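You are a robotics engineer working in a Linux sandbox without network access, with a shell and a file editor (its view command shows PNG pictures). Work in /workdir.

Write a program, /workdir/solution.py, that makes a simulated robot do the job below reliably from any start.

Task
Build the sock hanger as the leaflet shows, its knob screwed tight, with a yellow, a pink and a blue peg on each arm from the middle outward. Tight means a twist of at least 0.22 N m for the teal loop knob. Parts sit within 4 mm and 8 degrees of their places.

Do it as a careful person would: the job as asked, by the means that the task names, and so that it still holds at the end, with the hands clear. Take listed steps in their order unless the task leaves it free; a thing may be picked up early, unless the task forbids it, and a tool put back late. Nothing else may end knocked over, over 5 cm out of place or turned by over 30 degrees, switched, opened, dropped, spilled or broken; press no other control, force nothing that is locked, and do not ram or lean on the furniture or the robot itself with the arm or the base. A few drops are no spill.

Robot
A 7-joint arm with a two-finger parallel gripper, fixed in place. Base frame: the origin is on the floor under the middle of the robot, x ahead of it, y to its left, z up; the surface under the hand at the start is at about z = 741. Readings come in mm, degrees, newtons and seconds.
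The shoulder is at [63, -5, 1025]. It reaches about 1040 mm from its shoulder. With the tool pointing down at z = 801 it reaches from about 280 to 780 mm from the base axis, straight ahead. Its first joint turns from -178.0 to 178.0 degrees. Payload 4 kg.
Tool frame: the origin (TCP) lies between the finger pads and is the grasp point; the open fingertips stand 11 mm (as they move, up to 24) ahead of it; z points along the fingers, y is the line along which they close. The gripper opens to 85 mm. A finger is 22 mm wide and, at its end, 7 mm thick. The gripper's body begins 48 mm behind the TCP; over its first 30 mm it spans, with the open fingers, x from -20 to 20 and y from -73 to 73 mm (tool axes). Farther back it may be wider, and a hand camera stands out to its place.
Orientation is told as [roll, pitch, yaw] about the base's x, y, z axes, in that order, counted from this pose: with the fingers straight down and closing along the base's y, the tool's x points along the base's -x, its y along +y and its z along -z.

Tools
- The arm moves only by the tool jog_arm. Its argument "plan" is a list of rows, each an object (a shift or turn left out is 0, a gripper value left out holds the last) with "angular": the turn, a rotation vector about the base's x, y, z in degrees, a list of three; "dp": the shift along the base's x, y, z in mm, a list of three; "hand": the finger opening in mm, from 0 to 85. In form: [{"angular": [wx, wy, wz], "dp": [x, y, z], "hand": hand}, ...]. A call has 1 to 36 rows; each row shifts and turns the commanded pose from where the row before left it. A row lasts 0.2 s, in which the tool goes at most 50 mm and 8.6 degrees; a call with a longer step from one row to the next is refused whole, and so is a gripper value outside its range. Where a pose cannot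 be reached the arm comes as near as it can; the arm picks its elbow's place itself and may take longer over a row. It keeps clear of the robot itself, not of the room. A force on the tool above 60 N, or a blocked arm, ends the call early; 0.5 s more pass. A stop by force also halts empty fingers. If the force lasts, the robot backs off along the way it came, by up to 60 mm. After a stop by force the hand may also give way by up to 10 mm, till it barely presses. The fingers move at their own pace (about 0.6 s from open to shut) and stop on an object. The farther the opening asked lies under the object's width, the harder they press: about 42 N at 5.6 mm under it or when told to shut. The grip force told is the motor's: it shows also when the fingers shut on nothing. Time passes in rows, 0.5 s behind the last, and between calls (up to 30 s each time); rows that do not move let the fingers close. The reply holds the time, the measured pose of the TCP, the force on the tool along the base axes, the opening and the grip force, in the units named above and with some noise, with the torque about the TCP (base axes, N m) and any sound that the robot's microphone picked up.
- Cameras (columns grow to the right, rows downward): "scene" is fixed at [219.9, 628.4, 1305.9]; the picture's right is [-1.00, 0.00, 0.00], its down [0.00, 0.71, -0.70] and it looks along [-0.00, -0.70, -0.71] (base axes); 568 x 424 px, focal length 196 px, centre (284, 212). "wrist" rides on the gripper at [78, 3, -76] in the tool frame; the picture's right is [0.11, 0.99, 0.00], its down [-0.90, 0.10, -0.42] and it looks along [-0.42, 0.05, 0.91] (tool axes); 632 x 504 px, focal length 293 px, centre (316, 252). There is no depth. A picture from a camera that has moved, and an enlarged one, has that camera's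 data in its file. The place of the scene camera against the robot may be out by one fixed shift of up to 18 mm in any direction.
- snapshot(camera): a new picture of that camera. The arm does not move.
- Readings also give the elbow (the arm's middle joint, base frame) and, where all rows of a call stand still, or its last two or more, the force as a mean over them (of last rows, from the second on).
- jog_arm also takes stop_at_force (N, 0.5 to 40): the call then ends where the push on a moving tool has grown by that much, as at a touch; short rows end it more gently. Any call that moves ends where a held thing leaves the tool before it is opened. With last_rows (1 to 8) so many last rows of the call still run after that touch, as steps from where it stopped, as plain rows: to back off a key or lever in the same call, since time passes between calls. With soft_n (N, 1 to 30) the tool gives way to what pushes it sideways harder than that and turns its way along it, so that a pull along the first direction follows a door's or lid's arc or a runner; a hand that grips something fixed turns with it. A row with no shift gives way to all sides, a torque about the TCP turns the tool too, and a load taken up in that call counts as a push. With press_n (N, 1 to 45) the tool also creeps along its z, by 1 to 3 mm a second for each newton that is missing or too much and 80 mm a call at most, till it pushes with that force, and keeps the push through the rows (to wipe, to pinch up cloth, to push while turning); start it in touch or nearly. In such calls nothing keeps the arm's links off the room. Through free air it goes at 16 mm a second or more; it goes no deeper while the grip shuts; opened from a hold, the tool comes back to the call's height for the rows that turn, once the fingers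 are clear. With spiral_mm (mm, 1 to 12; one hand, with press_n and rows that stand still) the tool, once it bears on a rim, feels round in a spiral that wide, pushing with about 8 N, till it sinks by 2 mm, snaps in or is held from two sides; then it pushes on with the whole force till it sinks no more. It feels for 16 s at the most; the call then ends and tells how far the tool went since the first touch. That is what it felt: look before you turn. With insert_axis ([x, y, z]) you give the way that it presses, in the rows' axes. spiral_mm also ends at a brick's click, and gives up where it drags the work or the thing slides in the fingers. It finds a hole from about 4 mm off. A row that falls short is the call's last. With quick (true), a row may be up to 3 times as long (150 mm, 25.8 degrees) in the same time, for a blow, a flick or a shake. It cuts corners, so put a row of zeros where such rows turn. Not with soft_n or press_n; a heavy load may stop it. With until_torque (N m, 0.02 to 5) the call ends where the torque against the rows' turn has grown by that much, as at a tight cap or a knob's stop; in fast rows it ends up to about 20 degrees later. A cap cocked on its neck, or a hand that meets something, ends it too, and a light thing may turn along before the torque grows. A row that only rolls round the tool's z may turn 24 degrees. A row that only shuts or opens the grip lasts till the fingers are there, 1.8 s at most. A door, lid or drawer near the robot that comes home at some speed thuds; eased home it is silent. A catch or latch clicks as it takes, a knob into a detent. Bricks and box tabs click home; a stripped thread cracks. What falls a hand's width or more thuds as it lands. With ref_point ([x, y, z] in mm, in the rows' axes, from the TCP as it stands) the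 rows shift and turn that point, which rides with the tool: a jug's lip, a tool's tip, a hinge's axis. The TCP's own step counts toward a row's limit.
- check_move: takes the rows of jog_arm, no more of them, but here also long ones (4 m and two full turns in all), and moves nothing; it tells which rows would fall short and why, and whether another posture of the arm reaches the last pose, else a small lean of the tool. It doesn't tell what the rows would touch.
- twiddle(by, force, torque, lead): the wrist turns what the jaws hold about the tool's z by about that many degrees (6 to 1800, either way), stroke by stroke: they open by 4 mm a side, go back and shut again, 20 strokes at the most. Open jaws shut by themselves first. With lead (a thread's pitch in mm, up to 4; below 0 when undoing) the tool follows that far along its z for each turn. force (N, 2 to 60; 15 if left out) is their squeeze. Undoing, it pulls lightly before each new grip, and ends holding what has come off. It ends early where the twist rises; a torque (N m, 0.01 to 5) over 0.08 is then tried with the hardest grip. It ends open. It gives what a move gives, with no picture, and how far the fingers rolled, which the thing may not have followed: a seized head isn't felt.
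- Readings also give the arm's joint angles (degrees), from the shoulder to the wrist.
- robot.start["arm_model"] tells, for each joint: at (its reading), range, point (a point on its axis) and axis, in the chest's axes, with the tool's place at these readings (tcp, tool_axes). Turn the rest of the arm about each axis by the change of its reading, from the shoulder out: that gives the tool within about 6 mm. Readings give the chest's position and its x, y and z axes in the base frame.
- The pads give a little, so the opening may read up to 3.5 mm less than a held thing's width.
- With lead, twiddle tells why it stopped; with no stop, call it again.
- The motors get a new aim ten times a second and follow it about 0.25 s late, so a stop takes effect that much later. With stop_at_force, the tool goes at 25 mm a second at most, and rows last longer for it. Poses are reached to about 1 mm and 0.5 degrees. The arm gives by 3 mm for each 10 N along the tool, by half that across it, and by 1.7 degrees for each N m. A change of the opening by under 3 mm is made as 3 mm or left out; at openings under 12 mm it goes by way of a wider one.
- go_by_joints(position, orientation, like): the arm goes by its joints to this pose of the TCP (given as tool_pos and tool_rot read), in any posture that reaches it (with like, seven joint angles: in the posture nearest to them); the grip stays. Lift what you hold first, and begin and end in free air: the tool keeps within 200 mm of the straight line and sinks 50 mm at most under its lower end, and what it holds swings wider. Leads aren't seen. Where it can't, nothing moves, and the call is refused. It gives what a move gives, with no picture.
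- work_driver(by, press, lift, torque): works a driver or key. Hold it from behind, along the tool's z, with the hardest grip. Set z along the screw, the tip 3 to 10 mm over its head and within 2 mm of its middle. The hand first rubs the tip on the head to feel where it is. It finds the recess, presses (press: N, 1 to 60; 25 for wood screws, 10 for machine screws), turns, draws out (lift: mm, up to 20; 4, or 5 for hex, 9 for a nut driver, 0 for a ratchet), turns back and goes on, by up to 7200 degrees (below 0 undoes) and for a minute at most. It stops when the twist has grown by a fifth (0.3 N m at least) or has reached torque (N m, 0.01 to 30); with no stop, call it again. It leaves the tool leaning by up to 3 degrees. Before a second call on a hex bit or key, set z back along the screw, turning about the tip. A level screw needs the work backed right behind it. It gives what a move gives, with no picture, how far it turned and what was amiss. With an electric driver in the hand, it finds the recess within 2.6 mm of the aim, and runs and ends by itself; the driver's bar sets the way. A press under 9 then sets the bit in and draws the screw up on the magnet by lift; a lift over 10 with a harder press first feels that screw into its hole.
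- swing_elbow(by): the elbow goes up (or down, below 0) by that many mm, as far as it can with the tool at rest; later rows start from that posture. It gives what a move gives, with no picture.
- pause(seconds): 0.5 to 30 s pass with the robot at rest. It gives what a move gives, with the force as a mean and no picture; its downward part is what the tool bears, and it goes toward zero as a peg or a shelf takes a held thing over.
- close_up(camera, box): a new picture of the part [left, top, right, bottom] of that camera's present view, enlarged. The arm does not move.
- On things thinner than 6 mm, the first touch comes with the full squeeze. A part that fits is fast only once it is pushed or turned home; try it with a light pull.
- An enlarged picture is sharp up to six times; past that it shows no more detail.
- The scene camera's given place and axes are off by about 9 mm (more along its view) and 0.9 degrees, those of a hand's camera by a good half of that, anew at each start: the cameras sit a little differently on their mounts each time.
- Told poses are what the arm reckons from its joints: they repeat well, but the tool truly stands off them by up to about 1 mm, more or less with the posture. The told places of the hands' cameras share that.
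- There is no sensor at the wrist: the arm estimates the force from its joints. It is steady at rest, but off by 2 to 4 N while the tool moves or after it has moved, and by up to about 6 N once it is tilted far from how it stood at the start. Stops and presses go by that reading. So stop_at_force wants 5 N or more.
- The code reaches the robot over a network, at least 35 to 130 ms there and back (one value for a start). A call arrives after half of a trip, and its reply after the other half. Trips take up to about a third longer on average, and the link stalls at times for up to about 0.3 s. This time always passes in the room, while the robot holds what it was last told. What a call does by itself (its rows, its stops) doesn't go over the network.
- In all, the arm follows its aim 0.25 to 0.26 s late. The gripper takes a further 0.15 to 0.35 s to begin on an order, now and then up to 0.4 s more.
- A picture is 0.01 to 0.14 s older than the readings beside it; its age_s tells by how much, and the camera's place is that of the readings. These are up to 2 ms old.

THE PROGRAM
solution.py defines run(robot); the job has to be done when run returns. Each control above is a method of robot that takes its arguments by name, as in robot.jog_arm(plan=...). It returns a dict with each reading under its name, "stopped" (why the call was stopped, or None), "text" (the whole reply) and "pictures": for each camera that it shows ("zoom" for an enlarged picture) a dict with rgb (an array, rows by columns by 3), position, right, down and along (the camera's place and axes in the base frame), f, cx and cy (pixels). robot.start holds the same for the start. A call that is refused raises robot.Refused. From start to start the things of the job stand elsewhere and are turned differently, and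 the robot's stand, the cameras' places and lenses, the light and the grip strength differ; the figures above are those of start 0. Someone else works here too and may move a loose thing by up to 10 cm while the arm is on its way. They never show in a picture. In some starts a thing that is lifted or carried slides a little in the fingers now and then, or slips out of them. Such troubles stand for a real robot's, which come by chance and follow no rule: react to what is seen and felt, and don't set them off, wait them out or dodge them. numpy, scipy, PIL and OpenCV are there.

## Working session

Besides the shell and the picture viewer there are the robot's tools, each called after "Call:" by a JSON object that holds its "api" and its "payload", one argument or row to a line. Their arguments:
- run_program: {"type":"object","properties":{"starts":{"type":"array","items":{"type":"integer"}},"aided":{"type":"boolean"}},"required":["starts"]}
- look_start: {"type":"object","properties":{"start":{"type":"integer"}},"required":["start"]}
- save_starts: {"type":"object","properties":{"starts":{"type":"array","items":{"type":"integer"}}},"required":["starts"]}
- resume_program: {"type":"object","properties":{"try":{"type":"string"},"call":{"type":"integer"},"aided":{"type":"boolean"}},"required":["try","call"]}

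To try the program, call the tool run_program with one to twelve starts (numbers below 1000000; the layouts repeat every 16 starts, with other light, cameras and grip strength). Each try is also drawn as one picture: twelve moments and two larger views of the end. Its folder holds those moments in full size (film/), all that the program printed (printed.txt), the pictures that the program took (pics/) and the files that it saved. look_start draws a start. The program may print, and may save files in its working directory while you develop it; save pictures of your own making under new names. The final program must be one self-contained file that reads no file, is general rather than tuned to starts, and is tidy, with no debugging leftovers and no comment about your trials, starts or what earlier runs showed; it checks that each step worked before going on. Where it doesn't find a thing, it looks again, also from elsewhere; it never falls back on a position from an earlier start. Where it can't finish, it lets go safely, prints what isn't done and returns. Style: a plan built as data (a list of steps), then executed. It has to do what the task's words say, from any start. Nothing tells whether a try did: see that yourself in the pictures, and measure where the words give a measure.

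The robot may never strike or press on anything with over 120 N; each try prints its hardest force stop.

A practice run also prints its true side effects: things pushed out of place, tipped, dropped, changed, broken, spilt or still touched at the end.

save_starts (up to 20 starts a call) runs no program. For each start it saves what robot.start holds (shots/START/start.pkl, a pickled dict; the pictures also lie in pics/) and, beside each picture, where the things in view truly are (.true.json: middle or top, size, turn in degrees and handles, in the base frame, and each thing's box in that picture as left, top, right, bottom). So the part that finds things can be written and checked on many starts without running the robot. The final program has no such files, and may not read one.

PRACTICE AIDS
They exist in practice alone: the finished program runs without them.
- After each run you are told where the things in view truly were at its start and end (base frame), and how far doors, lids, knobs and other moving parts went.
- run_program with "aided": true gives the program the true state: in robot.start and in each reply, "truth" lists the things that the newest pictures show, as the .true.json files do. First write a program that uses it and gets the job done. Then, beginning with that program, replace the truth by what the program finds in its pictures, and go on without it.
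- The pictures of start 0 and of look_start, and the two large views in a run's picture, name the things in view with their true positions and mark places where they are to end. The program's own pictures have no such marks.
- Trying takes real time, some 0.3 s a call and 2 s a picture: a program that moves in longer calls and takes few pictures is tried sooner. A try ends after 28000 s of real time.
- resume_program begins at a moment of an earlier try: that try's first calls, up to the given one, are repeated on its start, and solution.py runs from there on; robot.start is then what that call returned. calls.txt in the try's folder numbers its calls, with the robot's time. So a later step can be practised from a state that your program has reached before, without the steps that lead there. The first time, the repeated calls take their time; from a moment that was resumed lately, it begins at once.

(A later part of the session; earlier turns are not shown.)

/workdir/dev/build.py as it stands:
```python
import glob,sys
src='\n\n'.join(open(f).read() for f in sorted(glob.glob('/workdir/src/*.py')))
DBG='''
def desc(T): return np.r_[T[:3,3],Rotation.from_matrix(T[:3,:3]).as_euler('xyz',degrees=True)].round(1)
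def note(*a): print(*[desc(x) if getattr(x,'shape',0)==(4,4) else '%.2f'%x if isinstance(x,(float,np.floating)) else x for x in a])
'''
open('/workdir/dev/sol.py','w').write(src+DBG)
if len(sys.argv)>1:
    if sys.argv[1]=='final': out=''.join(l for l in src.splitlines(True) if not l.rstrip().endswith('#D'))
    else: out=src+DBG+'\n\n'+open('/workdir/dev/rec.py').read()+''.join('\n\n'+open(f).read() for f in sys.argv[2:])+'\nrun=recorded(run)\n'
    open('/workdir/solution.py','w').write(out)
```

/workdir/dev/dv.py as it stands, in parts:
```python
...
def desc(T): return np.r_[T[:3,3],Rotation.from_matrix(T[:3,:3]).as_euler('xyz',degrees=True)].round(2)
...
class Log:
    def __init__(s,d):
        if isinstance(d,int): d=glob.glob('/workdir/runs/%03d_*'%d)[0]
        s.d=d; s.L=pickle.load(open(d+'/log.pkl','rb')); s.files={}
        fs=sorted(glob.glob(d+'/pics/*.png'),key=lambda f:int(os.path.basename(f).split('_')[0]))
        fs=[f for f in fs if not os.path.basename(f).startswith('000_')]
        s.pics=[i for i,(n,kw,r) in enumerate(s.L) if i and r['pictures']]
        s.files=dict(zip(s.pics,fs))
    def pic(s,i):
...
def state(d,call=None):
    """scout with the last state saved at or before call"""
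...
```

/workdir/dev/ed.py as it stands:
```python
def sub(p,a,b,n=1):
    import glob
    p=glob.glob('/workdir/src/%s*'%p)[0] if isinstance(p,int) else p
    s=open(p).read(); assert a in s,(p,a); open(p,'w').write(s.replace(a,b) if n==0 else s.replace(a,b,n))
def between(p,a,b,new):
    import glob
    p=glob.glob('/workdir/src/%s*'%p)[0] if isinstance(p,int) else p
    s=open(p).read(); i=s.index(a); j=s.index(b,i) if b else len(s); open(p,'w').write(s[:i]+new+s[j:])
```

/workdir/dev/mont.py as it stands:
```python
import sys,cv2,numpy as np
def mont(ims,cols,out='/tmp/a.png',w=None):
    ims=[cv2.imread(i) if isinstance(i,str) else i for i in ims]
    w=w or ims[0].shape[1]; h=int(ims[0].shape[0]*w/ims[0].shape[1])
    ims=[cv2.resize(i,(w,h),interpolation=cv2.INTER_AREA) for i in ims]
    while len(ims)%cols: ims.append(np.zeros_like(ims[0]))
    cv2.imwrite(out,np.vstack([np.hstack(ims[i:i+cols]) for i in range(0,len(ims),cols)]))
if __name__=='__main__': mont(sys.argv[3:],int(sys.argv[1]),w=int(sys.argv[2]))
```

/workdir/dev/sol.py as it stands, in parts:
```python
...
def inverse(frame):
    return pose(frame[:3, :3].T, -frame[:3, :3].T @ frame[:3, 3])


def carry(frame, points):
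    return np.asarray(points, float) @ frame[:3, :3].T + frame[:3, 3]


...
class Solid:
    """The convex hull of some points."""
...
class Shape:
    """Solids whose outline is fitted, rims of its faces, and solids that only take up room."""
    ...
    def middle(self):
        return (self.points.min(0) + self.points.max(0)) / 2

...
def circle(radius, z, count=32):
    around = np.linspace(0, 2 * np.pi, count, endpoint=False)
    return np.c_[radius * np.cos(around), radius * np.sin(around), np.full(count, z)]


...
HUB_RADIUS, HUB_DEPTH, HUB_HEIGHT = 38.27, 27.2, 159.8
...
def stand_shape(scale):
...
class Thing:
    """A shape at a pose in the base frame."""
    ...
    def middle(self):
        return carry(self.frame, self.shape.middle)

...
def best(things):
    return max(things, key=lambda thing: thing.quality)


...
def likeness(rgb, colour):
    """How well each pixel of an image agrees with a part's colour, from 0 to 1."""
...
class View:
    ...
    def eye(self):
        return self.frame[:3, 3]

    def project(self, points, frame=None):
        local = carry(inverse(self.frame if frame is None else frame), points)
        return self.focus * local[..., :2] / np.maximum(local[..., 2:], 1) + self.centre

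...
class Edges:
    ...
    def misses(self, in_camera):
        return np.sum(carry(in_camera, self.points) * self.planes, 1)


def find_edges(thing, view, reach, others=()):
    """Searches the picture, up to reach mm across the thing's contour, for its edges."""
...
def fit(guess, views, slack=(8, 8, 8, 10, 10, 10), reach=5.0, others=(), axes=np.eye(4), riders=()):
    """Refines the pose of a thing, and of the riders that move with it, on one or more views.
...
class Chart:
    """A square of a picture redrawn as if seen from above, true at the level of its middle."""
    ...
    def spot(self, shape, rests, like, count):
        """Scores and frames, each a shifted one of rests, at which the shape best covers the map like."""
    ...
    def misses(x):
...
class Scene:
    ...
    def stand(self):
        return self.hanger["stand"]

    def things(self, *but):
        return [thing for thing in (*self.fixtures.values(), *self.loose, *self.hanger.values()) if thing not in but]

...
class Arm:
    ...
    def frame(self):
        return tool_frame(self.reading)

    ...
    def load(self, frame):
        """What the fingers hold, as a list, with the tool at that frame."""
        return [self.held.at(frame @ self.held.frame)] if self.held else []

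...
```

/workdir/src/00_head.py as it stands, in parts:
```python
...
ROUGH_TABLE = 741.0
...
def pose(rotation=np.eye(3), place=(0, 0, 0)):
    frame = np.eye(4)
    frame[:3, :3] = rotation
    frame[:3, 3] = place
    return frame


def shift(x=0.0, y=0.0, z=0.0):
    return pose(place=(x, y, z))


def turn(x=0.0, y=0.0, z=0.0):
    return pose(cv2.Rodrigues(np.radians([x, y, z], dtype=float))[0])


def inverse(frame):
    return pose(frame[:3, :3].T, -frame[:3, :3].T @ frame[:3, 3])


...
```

View /tmp/m.png

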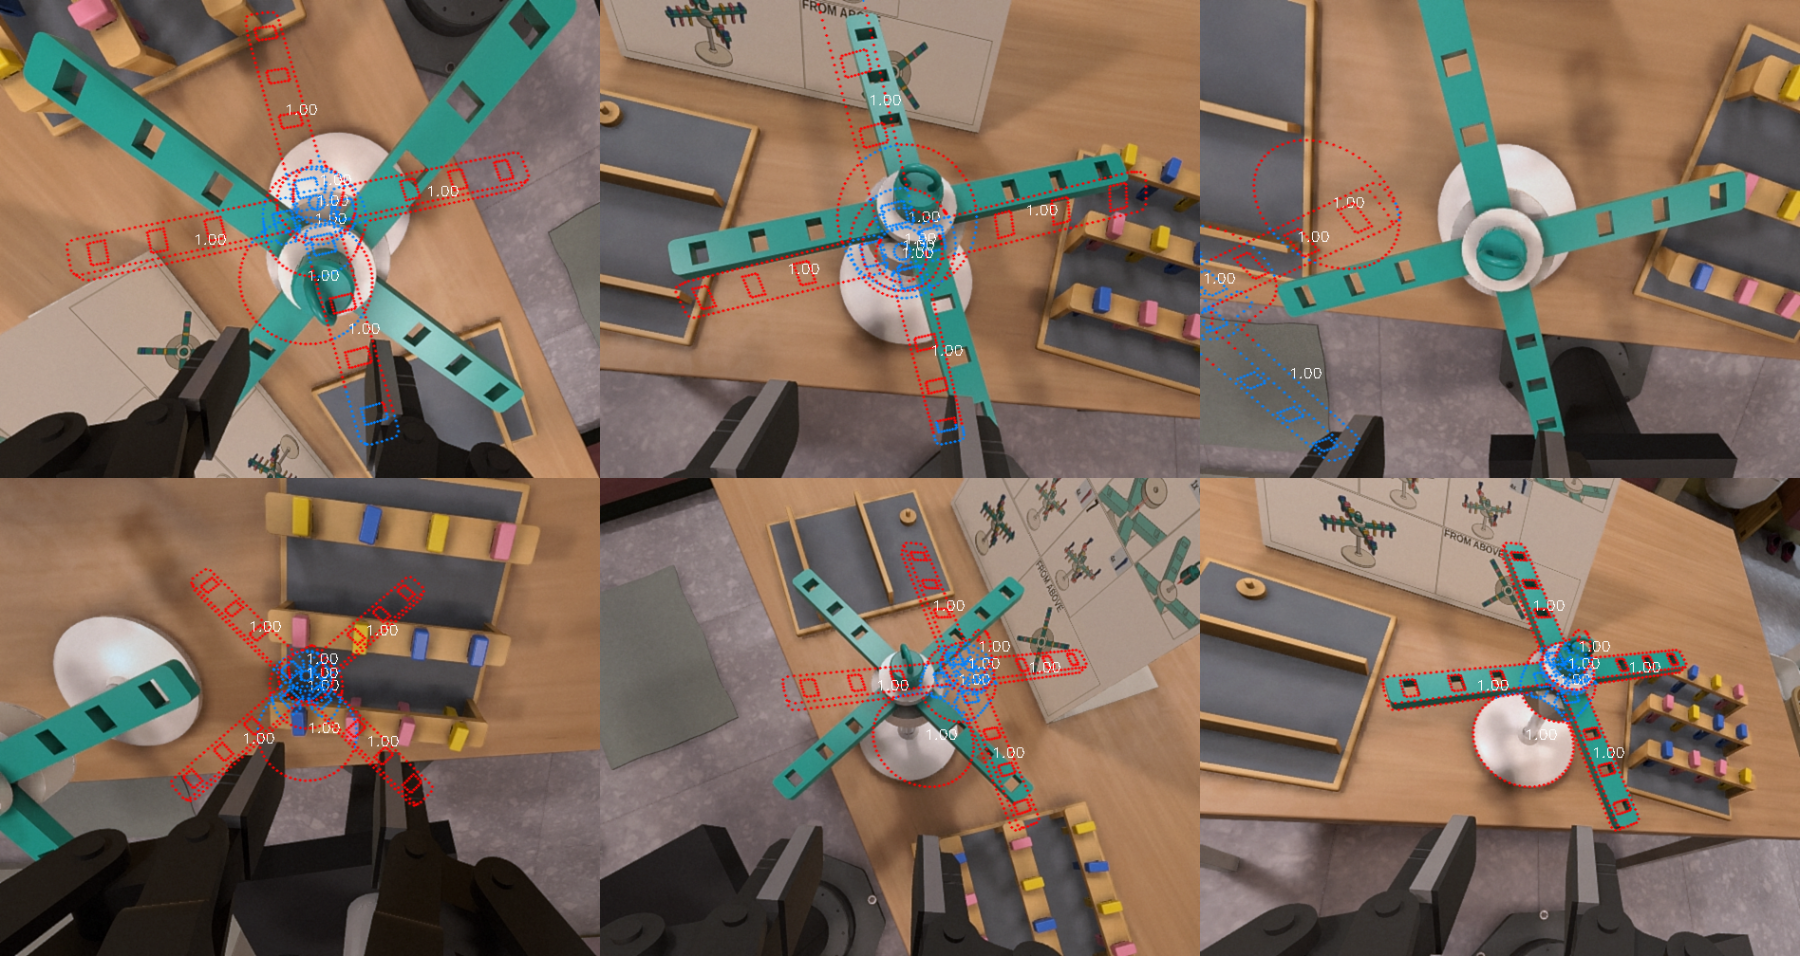

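```bash
cd /workdir && PYTHONPATH=dev python3 - <<'EOF'
from ed import *
sub('dev/dv.py','s.files=dict(zip(s.pics,fs))','s.files=dict(zip(s.pics,fs[-len(s.pics):] if len(fs)-len(s.pics) in (1,2) else fs))')
sub('src/00_head.py','''    return pose(frame[:3, :3].T, -frame[:3, :3].T @ frame[:3, 3])''','''    return np.linalg.inv(frame)''')
EOF
cat > dev/t14.py <<'EOF'
from dv import *
for d in ('013_start0','015_start0'):
    S=state(d); sc=S.scene; print(np.linalg.svd(sc.stand.frame[:3,:3])[1]*1000)
print(Log('runs/013_start0').L[0][2]['arm_model']['range'])
L=Log('runs/013_start4')
for i in L.pics[1:]:
    view=L.view(i); middle=np.array((*view.eye[:2], ROUGH_TABLE + HUB_HEIGHT)); half=330
    shape, chart = stand_shape(1), Chart(view, middle, half, max(1, half / 130)); hubs=[]
    for level in middle[2] + np.array([-20, -7, 7, 20]):
        rests = [shift(z=level) @ turn(z=yaw) for yaw in range(0, 90, 10)]
        hubs += [(sc_,fit(Thing("stand", shape, frame), [view], (10, 10, 15, 1.5, 1.5, 8), 4)) for sc_, frame in chart.spot(shape, rests, chart.rgb.min(2) / 128, 2)]
    print(i,[(round(float(a),2),desc(h.frame)[[0,1,2,5]].round().tolist(),round(float(h.quality),2)) for a,h in sorted(hubs,key=lambda h:-h[1].quality)[:3]])
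print(L.L[0][2]['truth'][0])
EOF
python3 dev/t14.py
```

```text
[1000.1  1000.06 1000.  ]
[1002.59 1001.48  999.91]
[[-175.0, 175.0], [-126.0, 126.0], [-175.0, 175.0], [2.0, 145.0], [-175.0, 175.0], [-117.0, 117.0], [-175.0, 175.0]]
5 [(0.32, [518.0, 382.0, 882.0, 39.0], 0.28), (0.34, [502.0, 385.0, 898.0, 49.0], 0.27), (0.37, [474.0, 388.0, 923.0, 44.0], 0.24)]
7 [(0.36, [703.0, 316.0, 880.0, 40.0], 0.35), (0.66, [637.0, 320.0, 922.0, 70.0], 0.34), (0.63, [676.0, 305.0, 884.0, 69.0], 0.34)]
9 [(0.64, [640.0, 326.0, 897.0, 74.0], 0.53), (0.67, [636.0, 324.0, 905.0, 66.0], 0.53), (0.54, [647.0, 328.0, 885.0, 75.0], 0.49)]
11 []
13 []
15 []
17 []
19 [(0.52, [662.0, 331.0, 880.0, 74.0], 0.34), (0.63, [653.0, 327.0, 891.0, 71.0], 0.34), (0.67, [643.0, 323.0, 905.0, 72.0], 0.28)]
21 [(0.31, [632.0, 532.0, 883.0, 51.0], 0.28), (0.31, [619.0, 523.0, 898.0, 51.0], 0.27), (0.26, [560.0, 513.0, 921.0, 70.0], 0.24)]
23 []
{'name': 'sock hanger stand', 'centre': [628.0, 326.0, 848.0], 'size': [146.0, 146.0, 197.0], 'yaw': 115.0, 'tilt': 0, 'foot_top_z': [749.0, 946.0]}
```

```bash
cd /workdir && cat >> dev/dv.py <<'EOF'
def zoomed(view,things,others=(),reach=None,size=560,margin=12):
    """crop round things, with model contour and found edges"""
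    p=view.project(np.vstack([t.points for t in things])); p=np.clip(p,0,view.size); a=p.min(0)-margin; n=(np.ptp(p,axis=0)+2*margin).max(); k=size/n
    im=cv2.warpAffine(np.clip(view.rgb[:,:,::-1],0,255).astype(np.uint8),np.float32([[k,0,-a[0]*k],[0,k,-a[1]*k]]),(size,size),flags=cv2.INTER_CUBIC)
    for t in things:
        e=find_edges(t,view,reach or 1,[o for o in (*others,*things) if o is not t]); P=carry(t.frame,e.points); m=e.misses(inverse(view.frame)@t.frame)
        Q=P-(e.planes@view.frame[:3,:3].T)*m[:,None]
        for u,q,w in zip((view.project(P)-a)*k,(view.project(Q)-a)*k,e.weights):
            cv2.circle(im,(int(u[0]*16),int(u[1]*16)),18,(0,0,255),-1,cv2.LINE_AA,4)
            if reach and w>.3: cv2.circle(im,(int(q[0]*16),int(q[1]*16)),18,(0,255,0) if w>.8 else (255,0,0),-1,cv2.LINE_AA,4)
    cv2.putText(im,' '.join('%.2f'%t.quality for t in things[:4]),(5,20),0,.6,(0,255,255),2)
    return im
EOF
cat > dev/t14.py <<'EOF'
from dv import *
L=Log('runs/013_start4'); ims=[]
for i in (7,9,19):
    view=L.view(i)
    t=Thing('s',stand_shape(1.01),shift(628,326,911)@turn(z=70)); ims.append(zoomed(view,[t]))
    f=fit(t,[view],(10,10,15,1.5,1.5,8),4); ims.append(zoomed(view,[f],reach=3)); print(desc(f.frame))
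mont(ims[::2]+ims[1::2],3,'/tmp/m.png',500)
EOF
python3 dev/t14.py
```

```text
[628.26 323.61 909.74  -0.2    0.19  69.35]
[629.15 321.55 915.92   0.19  -0.01  69.65]
[626.15 323.63 913.53  -0.17   0.01  69.31]
```

View /tmp/m.png

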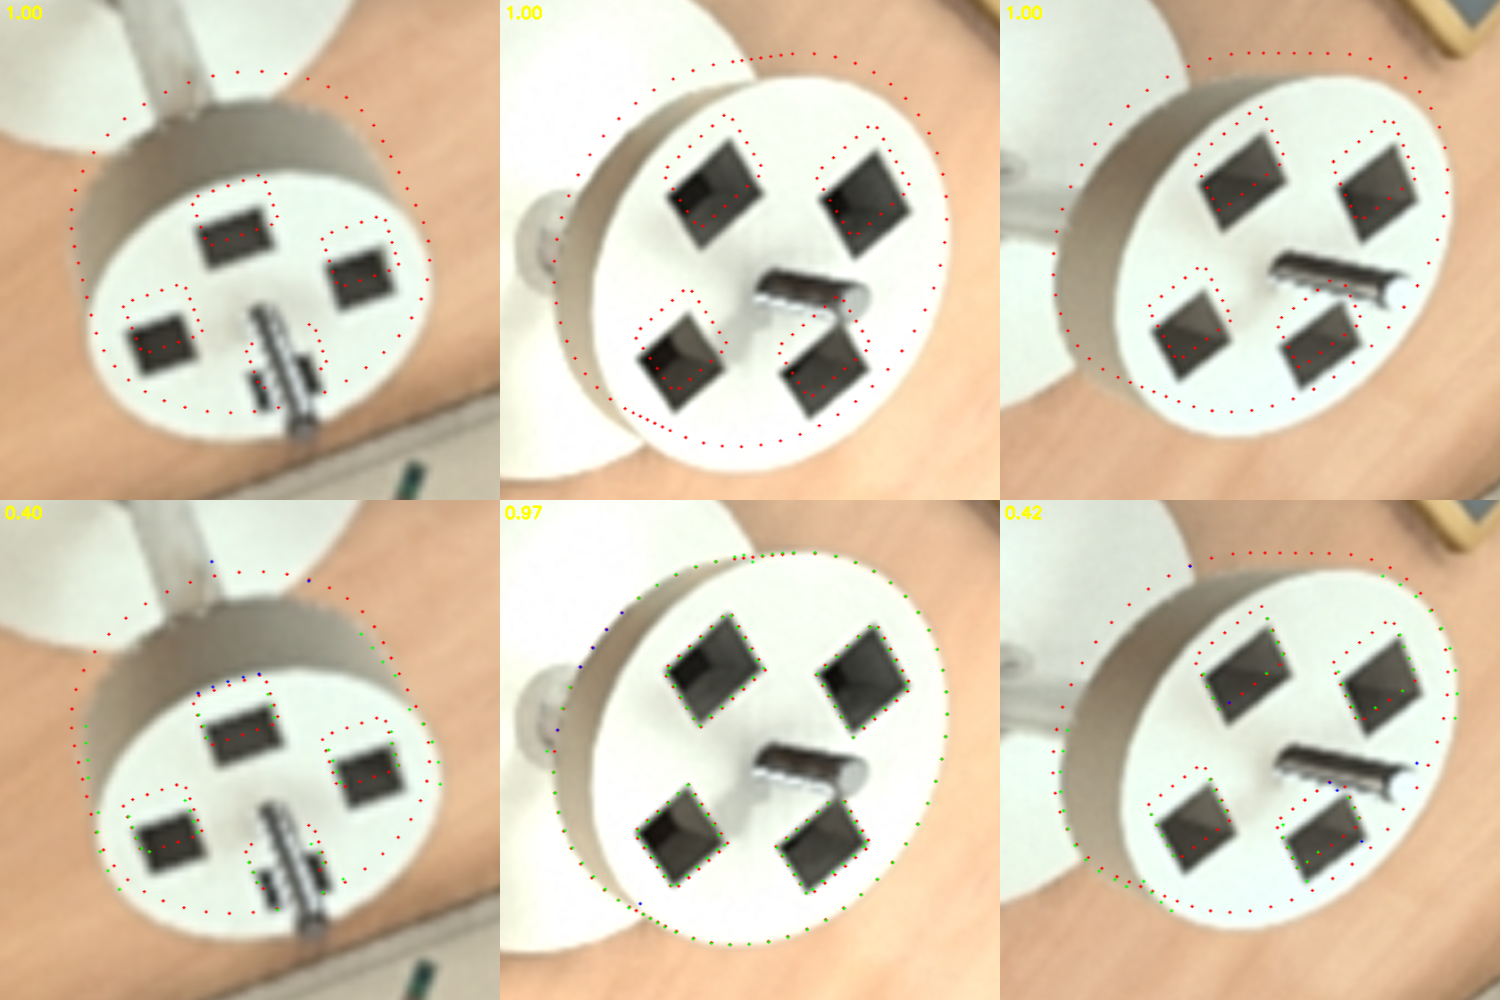

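```bash
cd /workdir && PYTHONPATH=dev python3 - <<'EOF'
from ed import *
between(25,'def find_hub(','def find_leaflet','''def spot_hub(chart, shape, level, count):
    """Frames at which the chart shows a bright disc with the hub's four dark sockets."""
    top = Shape("white", [Solid(shape.points * (1, 1, 0.01))], shape.rims)
    rests = [shift(z=level) @ turn(z=yaw) for yaw in range(0, 90, 6)]
    return [frame for _, frame in chart.spot(top, rests, chart.rgb.min(2) / 128, count)]


def find_hub(view, middle, half):
    """The best match of the stand's hub near a point, or None."""
    shape, chart = stand_shape(1), Chart(view, middle, half, max(1, half / 130))
    hubs = [Thing("stand", shape, frame) for rise in (-20, -7, 7, 20) for frame in spot_hub(chart, shape, middle[2] + rise, 2)]
    for reach in (6, 3):
        hubs = [fit(hub, [view], (10, 10, 15, 1.5, 1.5, 8), reach) for hub in hubs]
    return best(hubs) if hubs and best(hubs).quality > 0.68 else None


''')
between(30,'''        shape = Shape("teal", bars) if''','''        found = best(self.fit_hanger''','''        rests = [stand.frame @ turn(z=yaw) for yaw in range(0, 360, 4)]
        for view in views:
            chart = Chart(view, stand.frame[:3, 3], 320, 2.5)
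            frames += spot_hub(chart, stand.shape, stand.frame[2, 3], 2)
            if bars:
                frames += [frame for _, frame in chart.spot(Shape("teal", bars), rests, likeness(chart.rgb, "teal"), 3)]
''')
EOF
cat > dev/t14.py <<'EOF'
from dv import *
import time
for d in sorted(glob.glob('runs/00[89]_*')+glob.glob('runs/01[013]_*')):
    L=Log(d); out=[]; t0=time.time()
    for i in L.pics[1:5]:
        view=L.view(i); h=find_hub(view,(*view.eye[:2], ROUGH_TABLE + HUB_HEIGHT),330); out.append(h and (h.frame[:3,3].round().tolist(),round(float(h.quality),2)))
    print(d,out,round(time.time()-t0,1))
EOF
python3 dev/t14.py
```

```text
runs/008_start0 [None, ([471.0, 184.0, 897.0], 0.85), None, None] 1.5
runs/008_start1 [None, ([524.0, 104.0, 932.0], 0.93), None, None] 1.4
runs/008_start2 [None, ([592.0, 280.0, 889.0], 0.92), ([596.0, 274.0, 889.0], 0.94), ([596.0, 275.0, 889.0], 0.93)] 1.6
runs/008_start3 [None, ([572.0, 187.0, 898.0], 0.94), ([581.0, 182.0, 893.0], 0.98), ([581.0, 182.0, 893.0], 0.99)] 1.6
runs/008_start4 [None, ([628.0, 321.0, 919.0], 0.98), ([632.0, 323.0, 915.0], 0.96), ([632.0, 323.0, 914.0], 0.96)] 1.7
runs/008_start5 [None, ([587.0, 208.0, 898.0], 0.95), ([589.0, 207.0, 896.0], 0.97), ([589.0, 207.0, 895.0], 0.98)] 1.6
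runs/008_start6 [None, ([376.0, 138.0, 887.0], 0.94), ([380.0, 137.0, 888.0], 0.96), ([380.0, 137.0, 888.0], 0.95)] 1.6
runs/008_start7 [None, ([442.0, 234.0, 904.0], 0.93), ([441.0, 234.0, 905.0], 0.95), ([441.0, 234.0, 905.0], 0.96)] 1.6
runs/009_start11 [None, None, ([463.0, 349.0, 915.0], 0.94), ([463.0, 349.0, 916.0], 0.93)] 1.5
runs/009_start12 [None, ([694.0, 152.0, 904.0], 0.93), None, None] 1.8
runs/009_start14 [None, None, ([495.0, 359.0, 893.0], 0.95), ([496.0, 359.0, 893.0], 0.93)] 1.5
runs/009_start9 [None, ([546.0, 182.0, 888.0], 0.92), ([542.0, 181.0, 890.0], 0.98), ([542.0, 181.0, 890.0], 0.99)] 1.7
runs/010_start0 [None, ([474.0, 180.0, 897.0], 0.95), ([472.0, 184.0, 899.0], 0.88), None] 1.6
runs/010_start12 [None, None, ([694.0, 150.0, 904.0], 0.93), ([696.0, 157.0, 904.0], 0.9)] 1.9
runs/010_start5 [None, ([590.0, 206.0, 896.0], 0.97), ([587.0, 208.0, 897.0], 0.9), None] 1.8
runs/011_start0 [None, ([474.0, 180.0, 897.0], 0.95), ([472.0, 184.0, 899.0], 0.88), None] 1.6
runs/011_start9 [None, ([590.0, 191.0, 901.0], 0.97), ([593.0, 191.0, 906.0], 0.92), ([599.0, 184.0, 907.0], 0.95)] 1.9
runs/013_start0 [None, ([473.0, 181.0, 898.0], 0.95), ([472.0, 184.0, 899.0], 0.89), None] 1.6
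runs/013_start4 [None, ([630.0, 323.0, 916.0], 0.98), ([628.0, 321.0, 919.0], 0.97), None] 1.8
runs/013_start9 [None, ([543.0, 181.0, 889.0], 0.95), ([545.0, 183.0, 890.0], 0.95), ([548.0, 182.0, 891.0], 0.95)] 1.8
```

```bash
cd /workdir && python3 - <<'EOF'
import pickle,numpy as np
for d in ('013_start0','013_start9','011_start9','011_start0'):
    L=pickle.load(open('/workdir/runs/%s/log.pkl'%d,'rb'))
    R=[r for n,k,r in L if n=='jog_arm' and any('dp' in x for x in k['plan'])]
    T=np.array([r['wrist_torque'] for r in R]); F=np.array([r['mean force'] for r in R]); v=np.array([abs(r['tool_rot'][0])+abs(r['tool_rot'][1])<3 for r in R])
    print(d,T.mean(0).round(3),T.std(0).round(3),T[v,2].mean().round(3),T[v,2].std().round(3),np.corrcoef(T[1:,2],T[:-1,2])[0,1].round(2),F.mean(0).round(2),F.std(0).round(2))
EOF
```

```text
Traceback (most recent call last):
  File "<stdin>", line 5, in <module>
KeyError: 'mean force'
```

```bash
cd /workdir && python3 - <<'EOF'
import pickle,numpy as np
for d in ('013_start0','013_start9','011_start9','011_start0'):
    L=pickle.load(open('/workdir/runs/%s/log.pkl'%d,'rb'))
    R=[r for n,k,r in L if n=='jog_arm' and any('dp' in x for x in k['plan']) and 'mean force' in r]
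    T=np.array([r['wrist_torque'] for r in R]); F=np.array([r['mean force'] for r in R]); v=np.array([abs(r['tool_rot'][0])+abs(r['tool_rot'][1])<3 for r in R])
    print(d,T.mean(0).round(3),T.std(0).round(3),T[v,2].mean().round(3),T[v,2].std().round(3),np.corrcoef(T[1:,2],T[:-1,2])[0,1].round(2),F.mean(0).round(2),F.std(0).round(2))
EOF
```

```text
013_start0 [-0.056  0.181  0.038] [0.162 0.184 0.106] 0.019 0.102 0.37 [0.18 0.46 1.65] [1.26 0.97 1.16]
013_start9 [-0.108  0.062 -0.06 ] [0.154 0.183 0.119] -0.021 0.111 0.33 [ 0.18 -0.04  0.14] [0.99 0.89 1.11]
011_start9 [-0.116  0.082 -0.035] [0.144 0.191 0.121] -0.036 0.112 0.18 [ 0.21 -0.24  0.09] [1.19 1.06 1.06]
011_start0 [-0.047  0.214  0.034] [0.183 0.212 0.105] 0.026 0.066 0.25 [0.64 0.5  1.83] [1.03 0.85 1.19]
```

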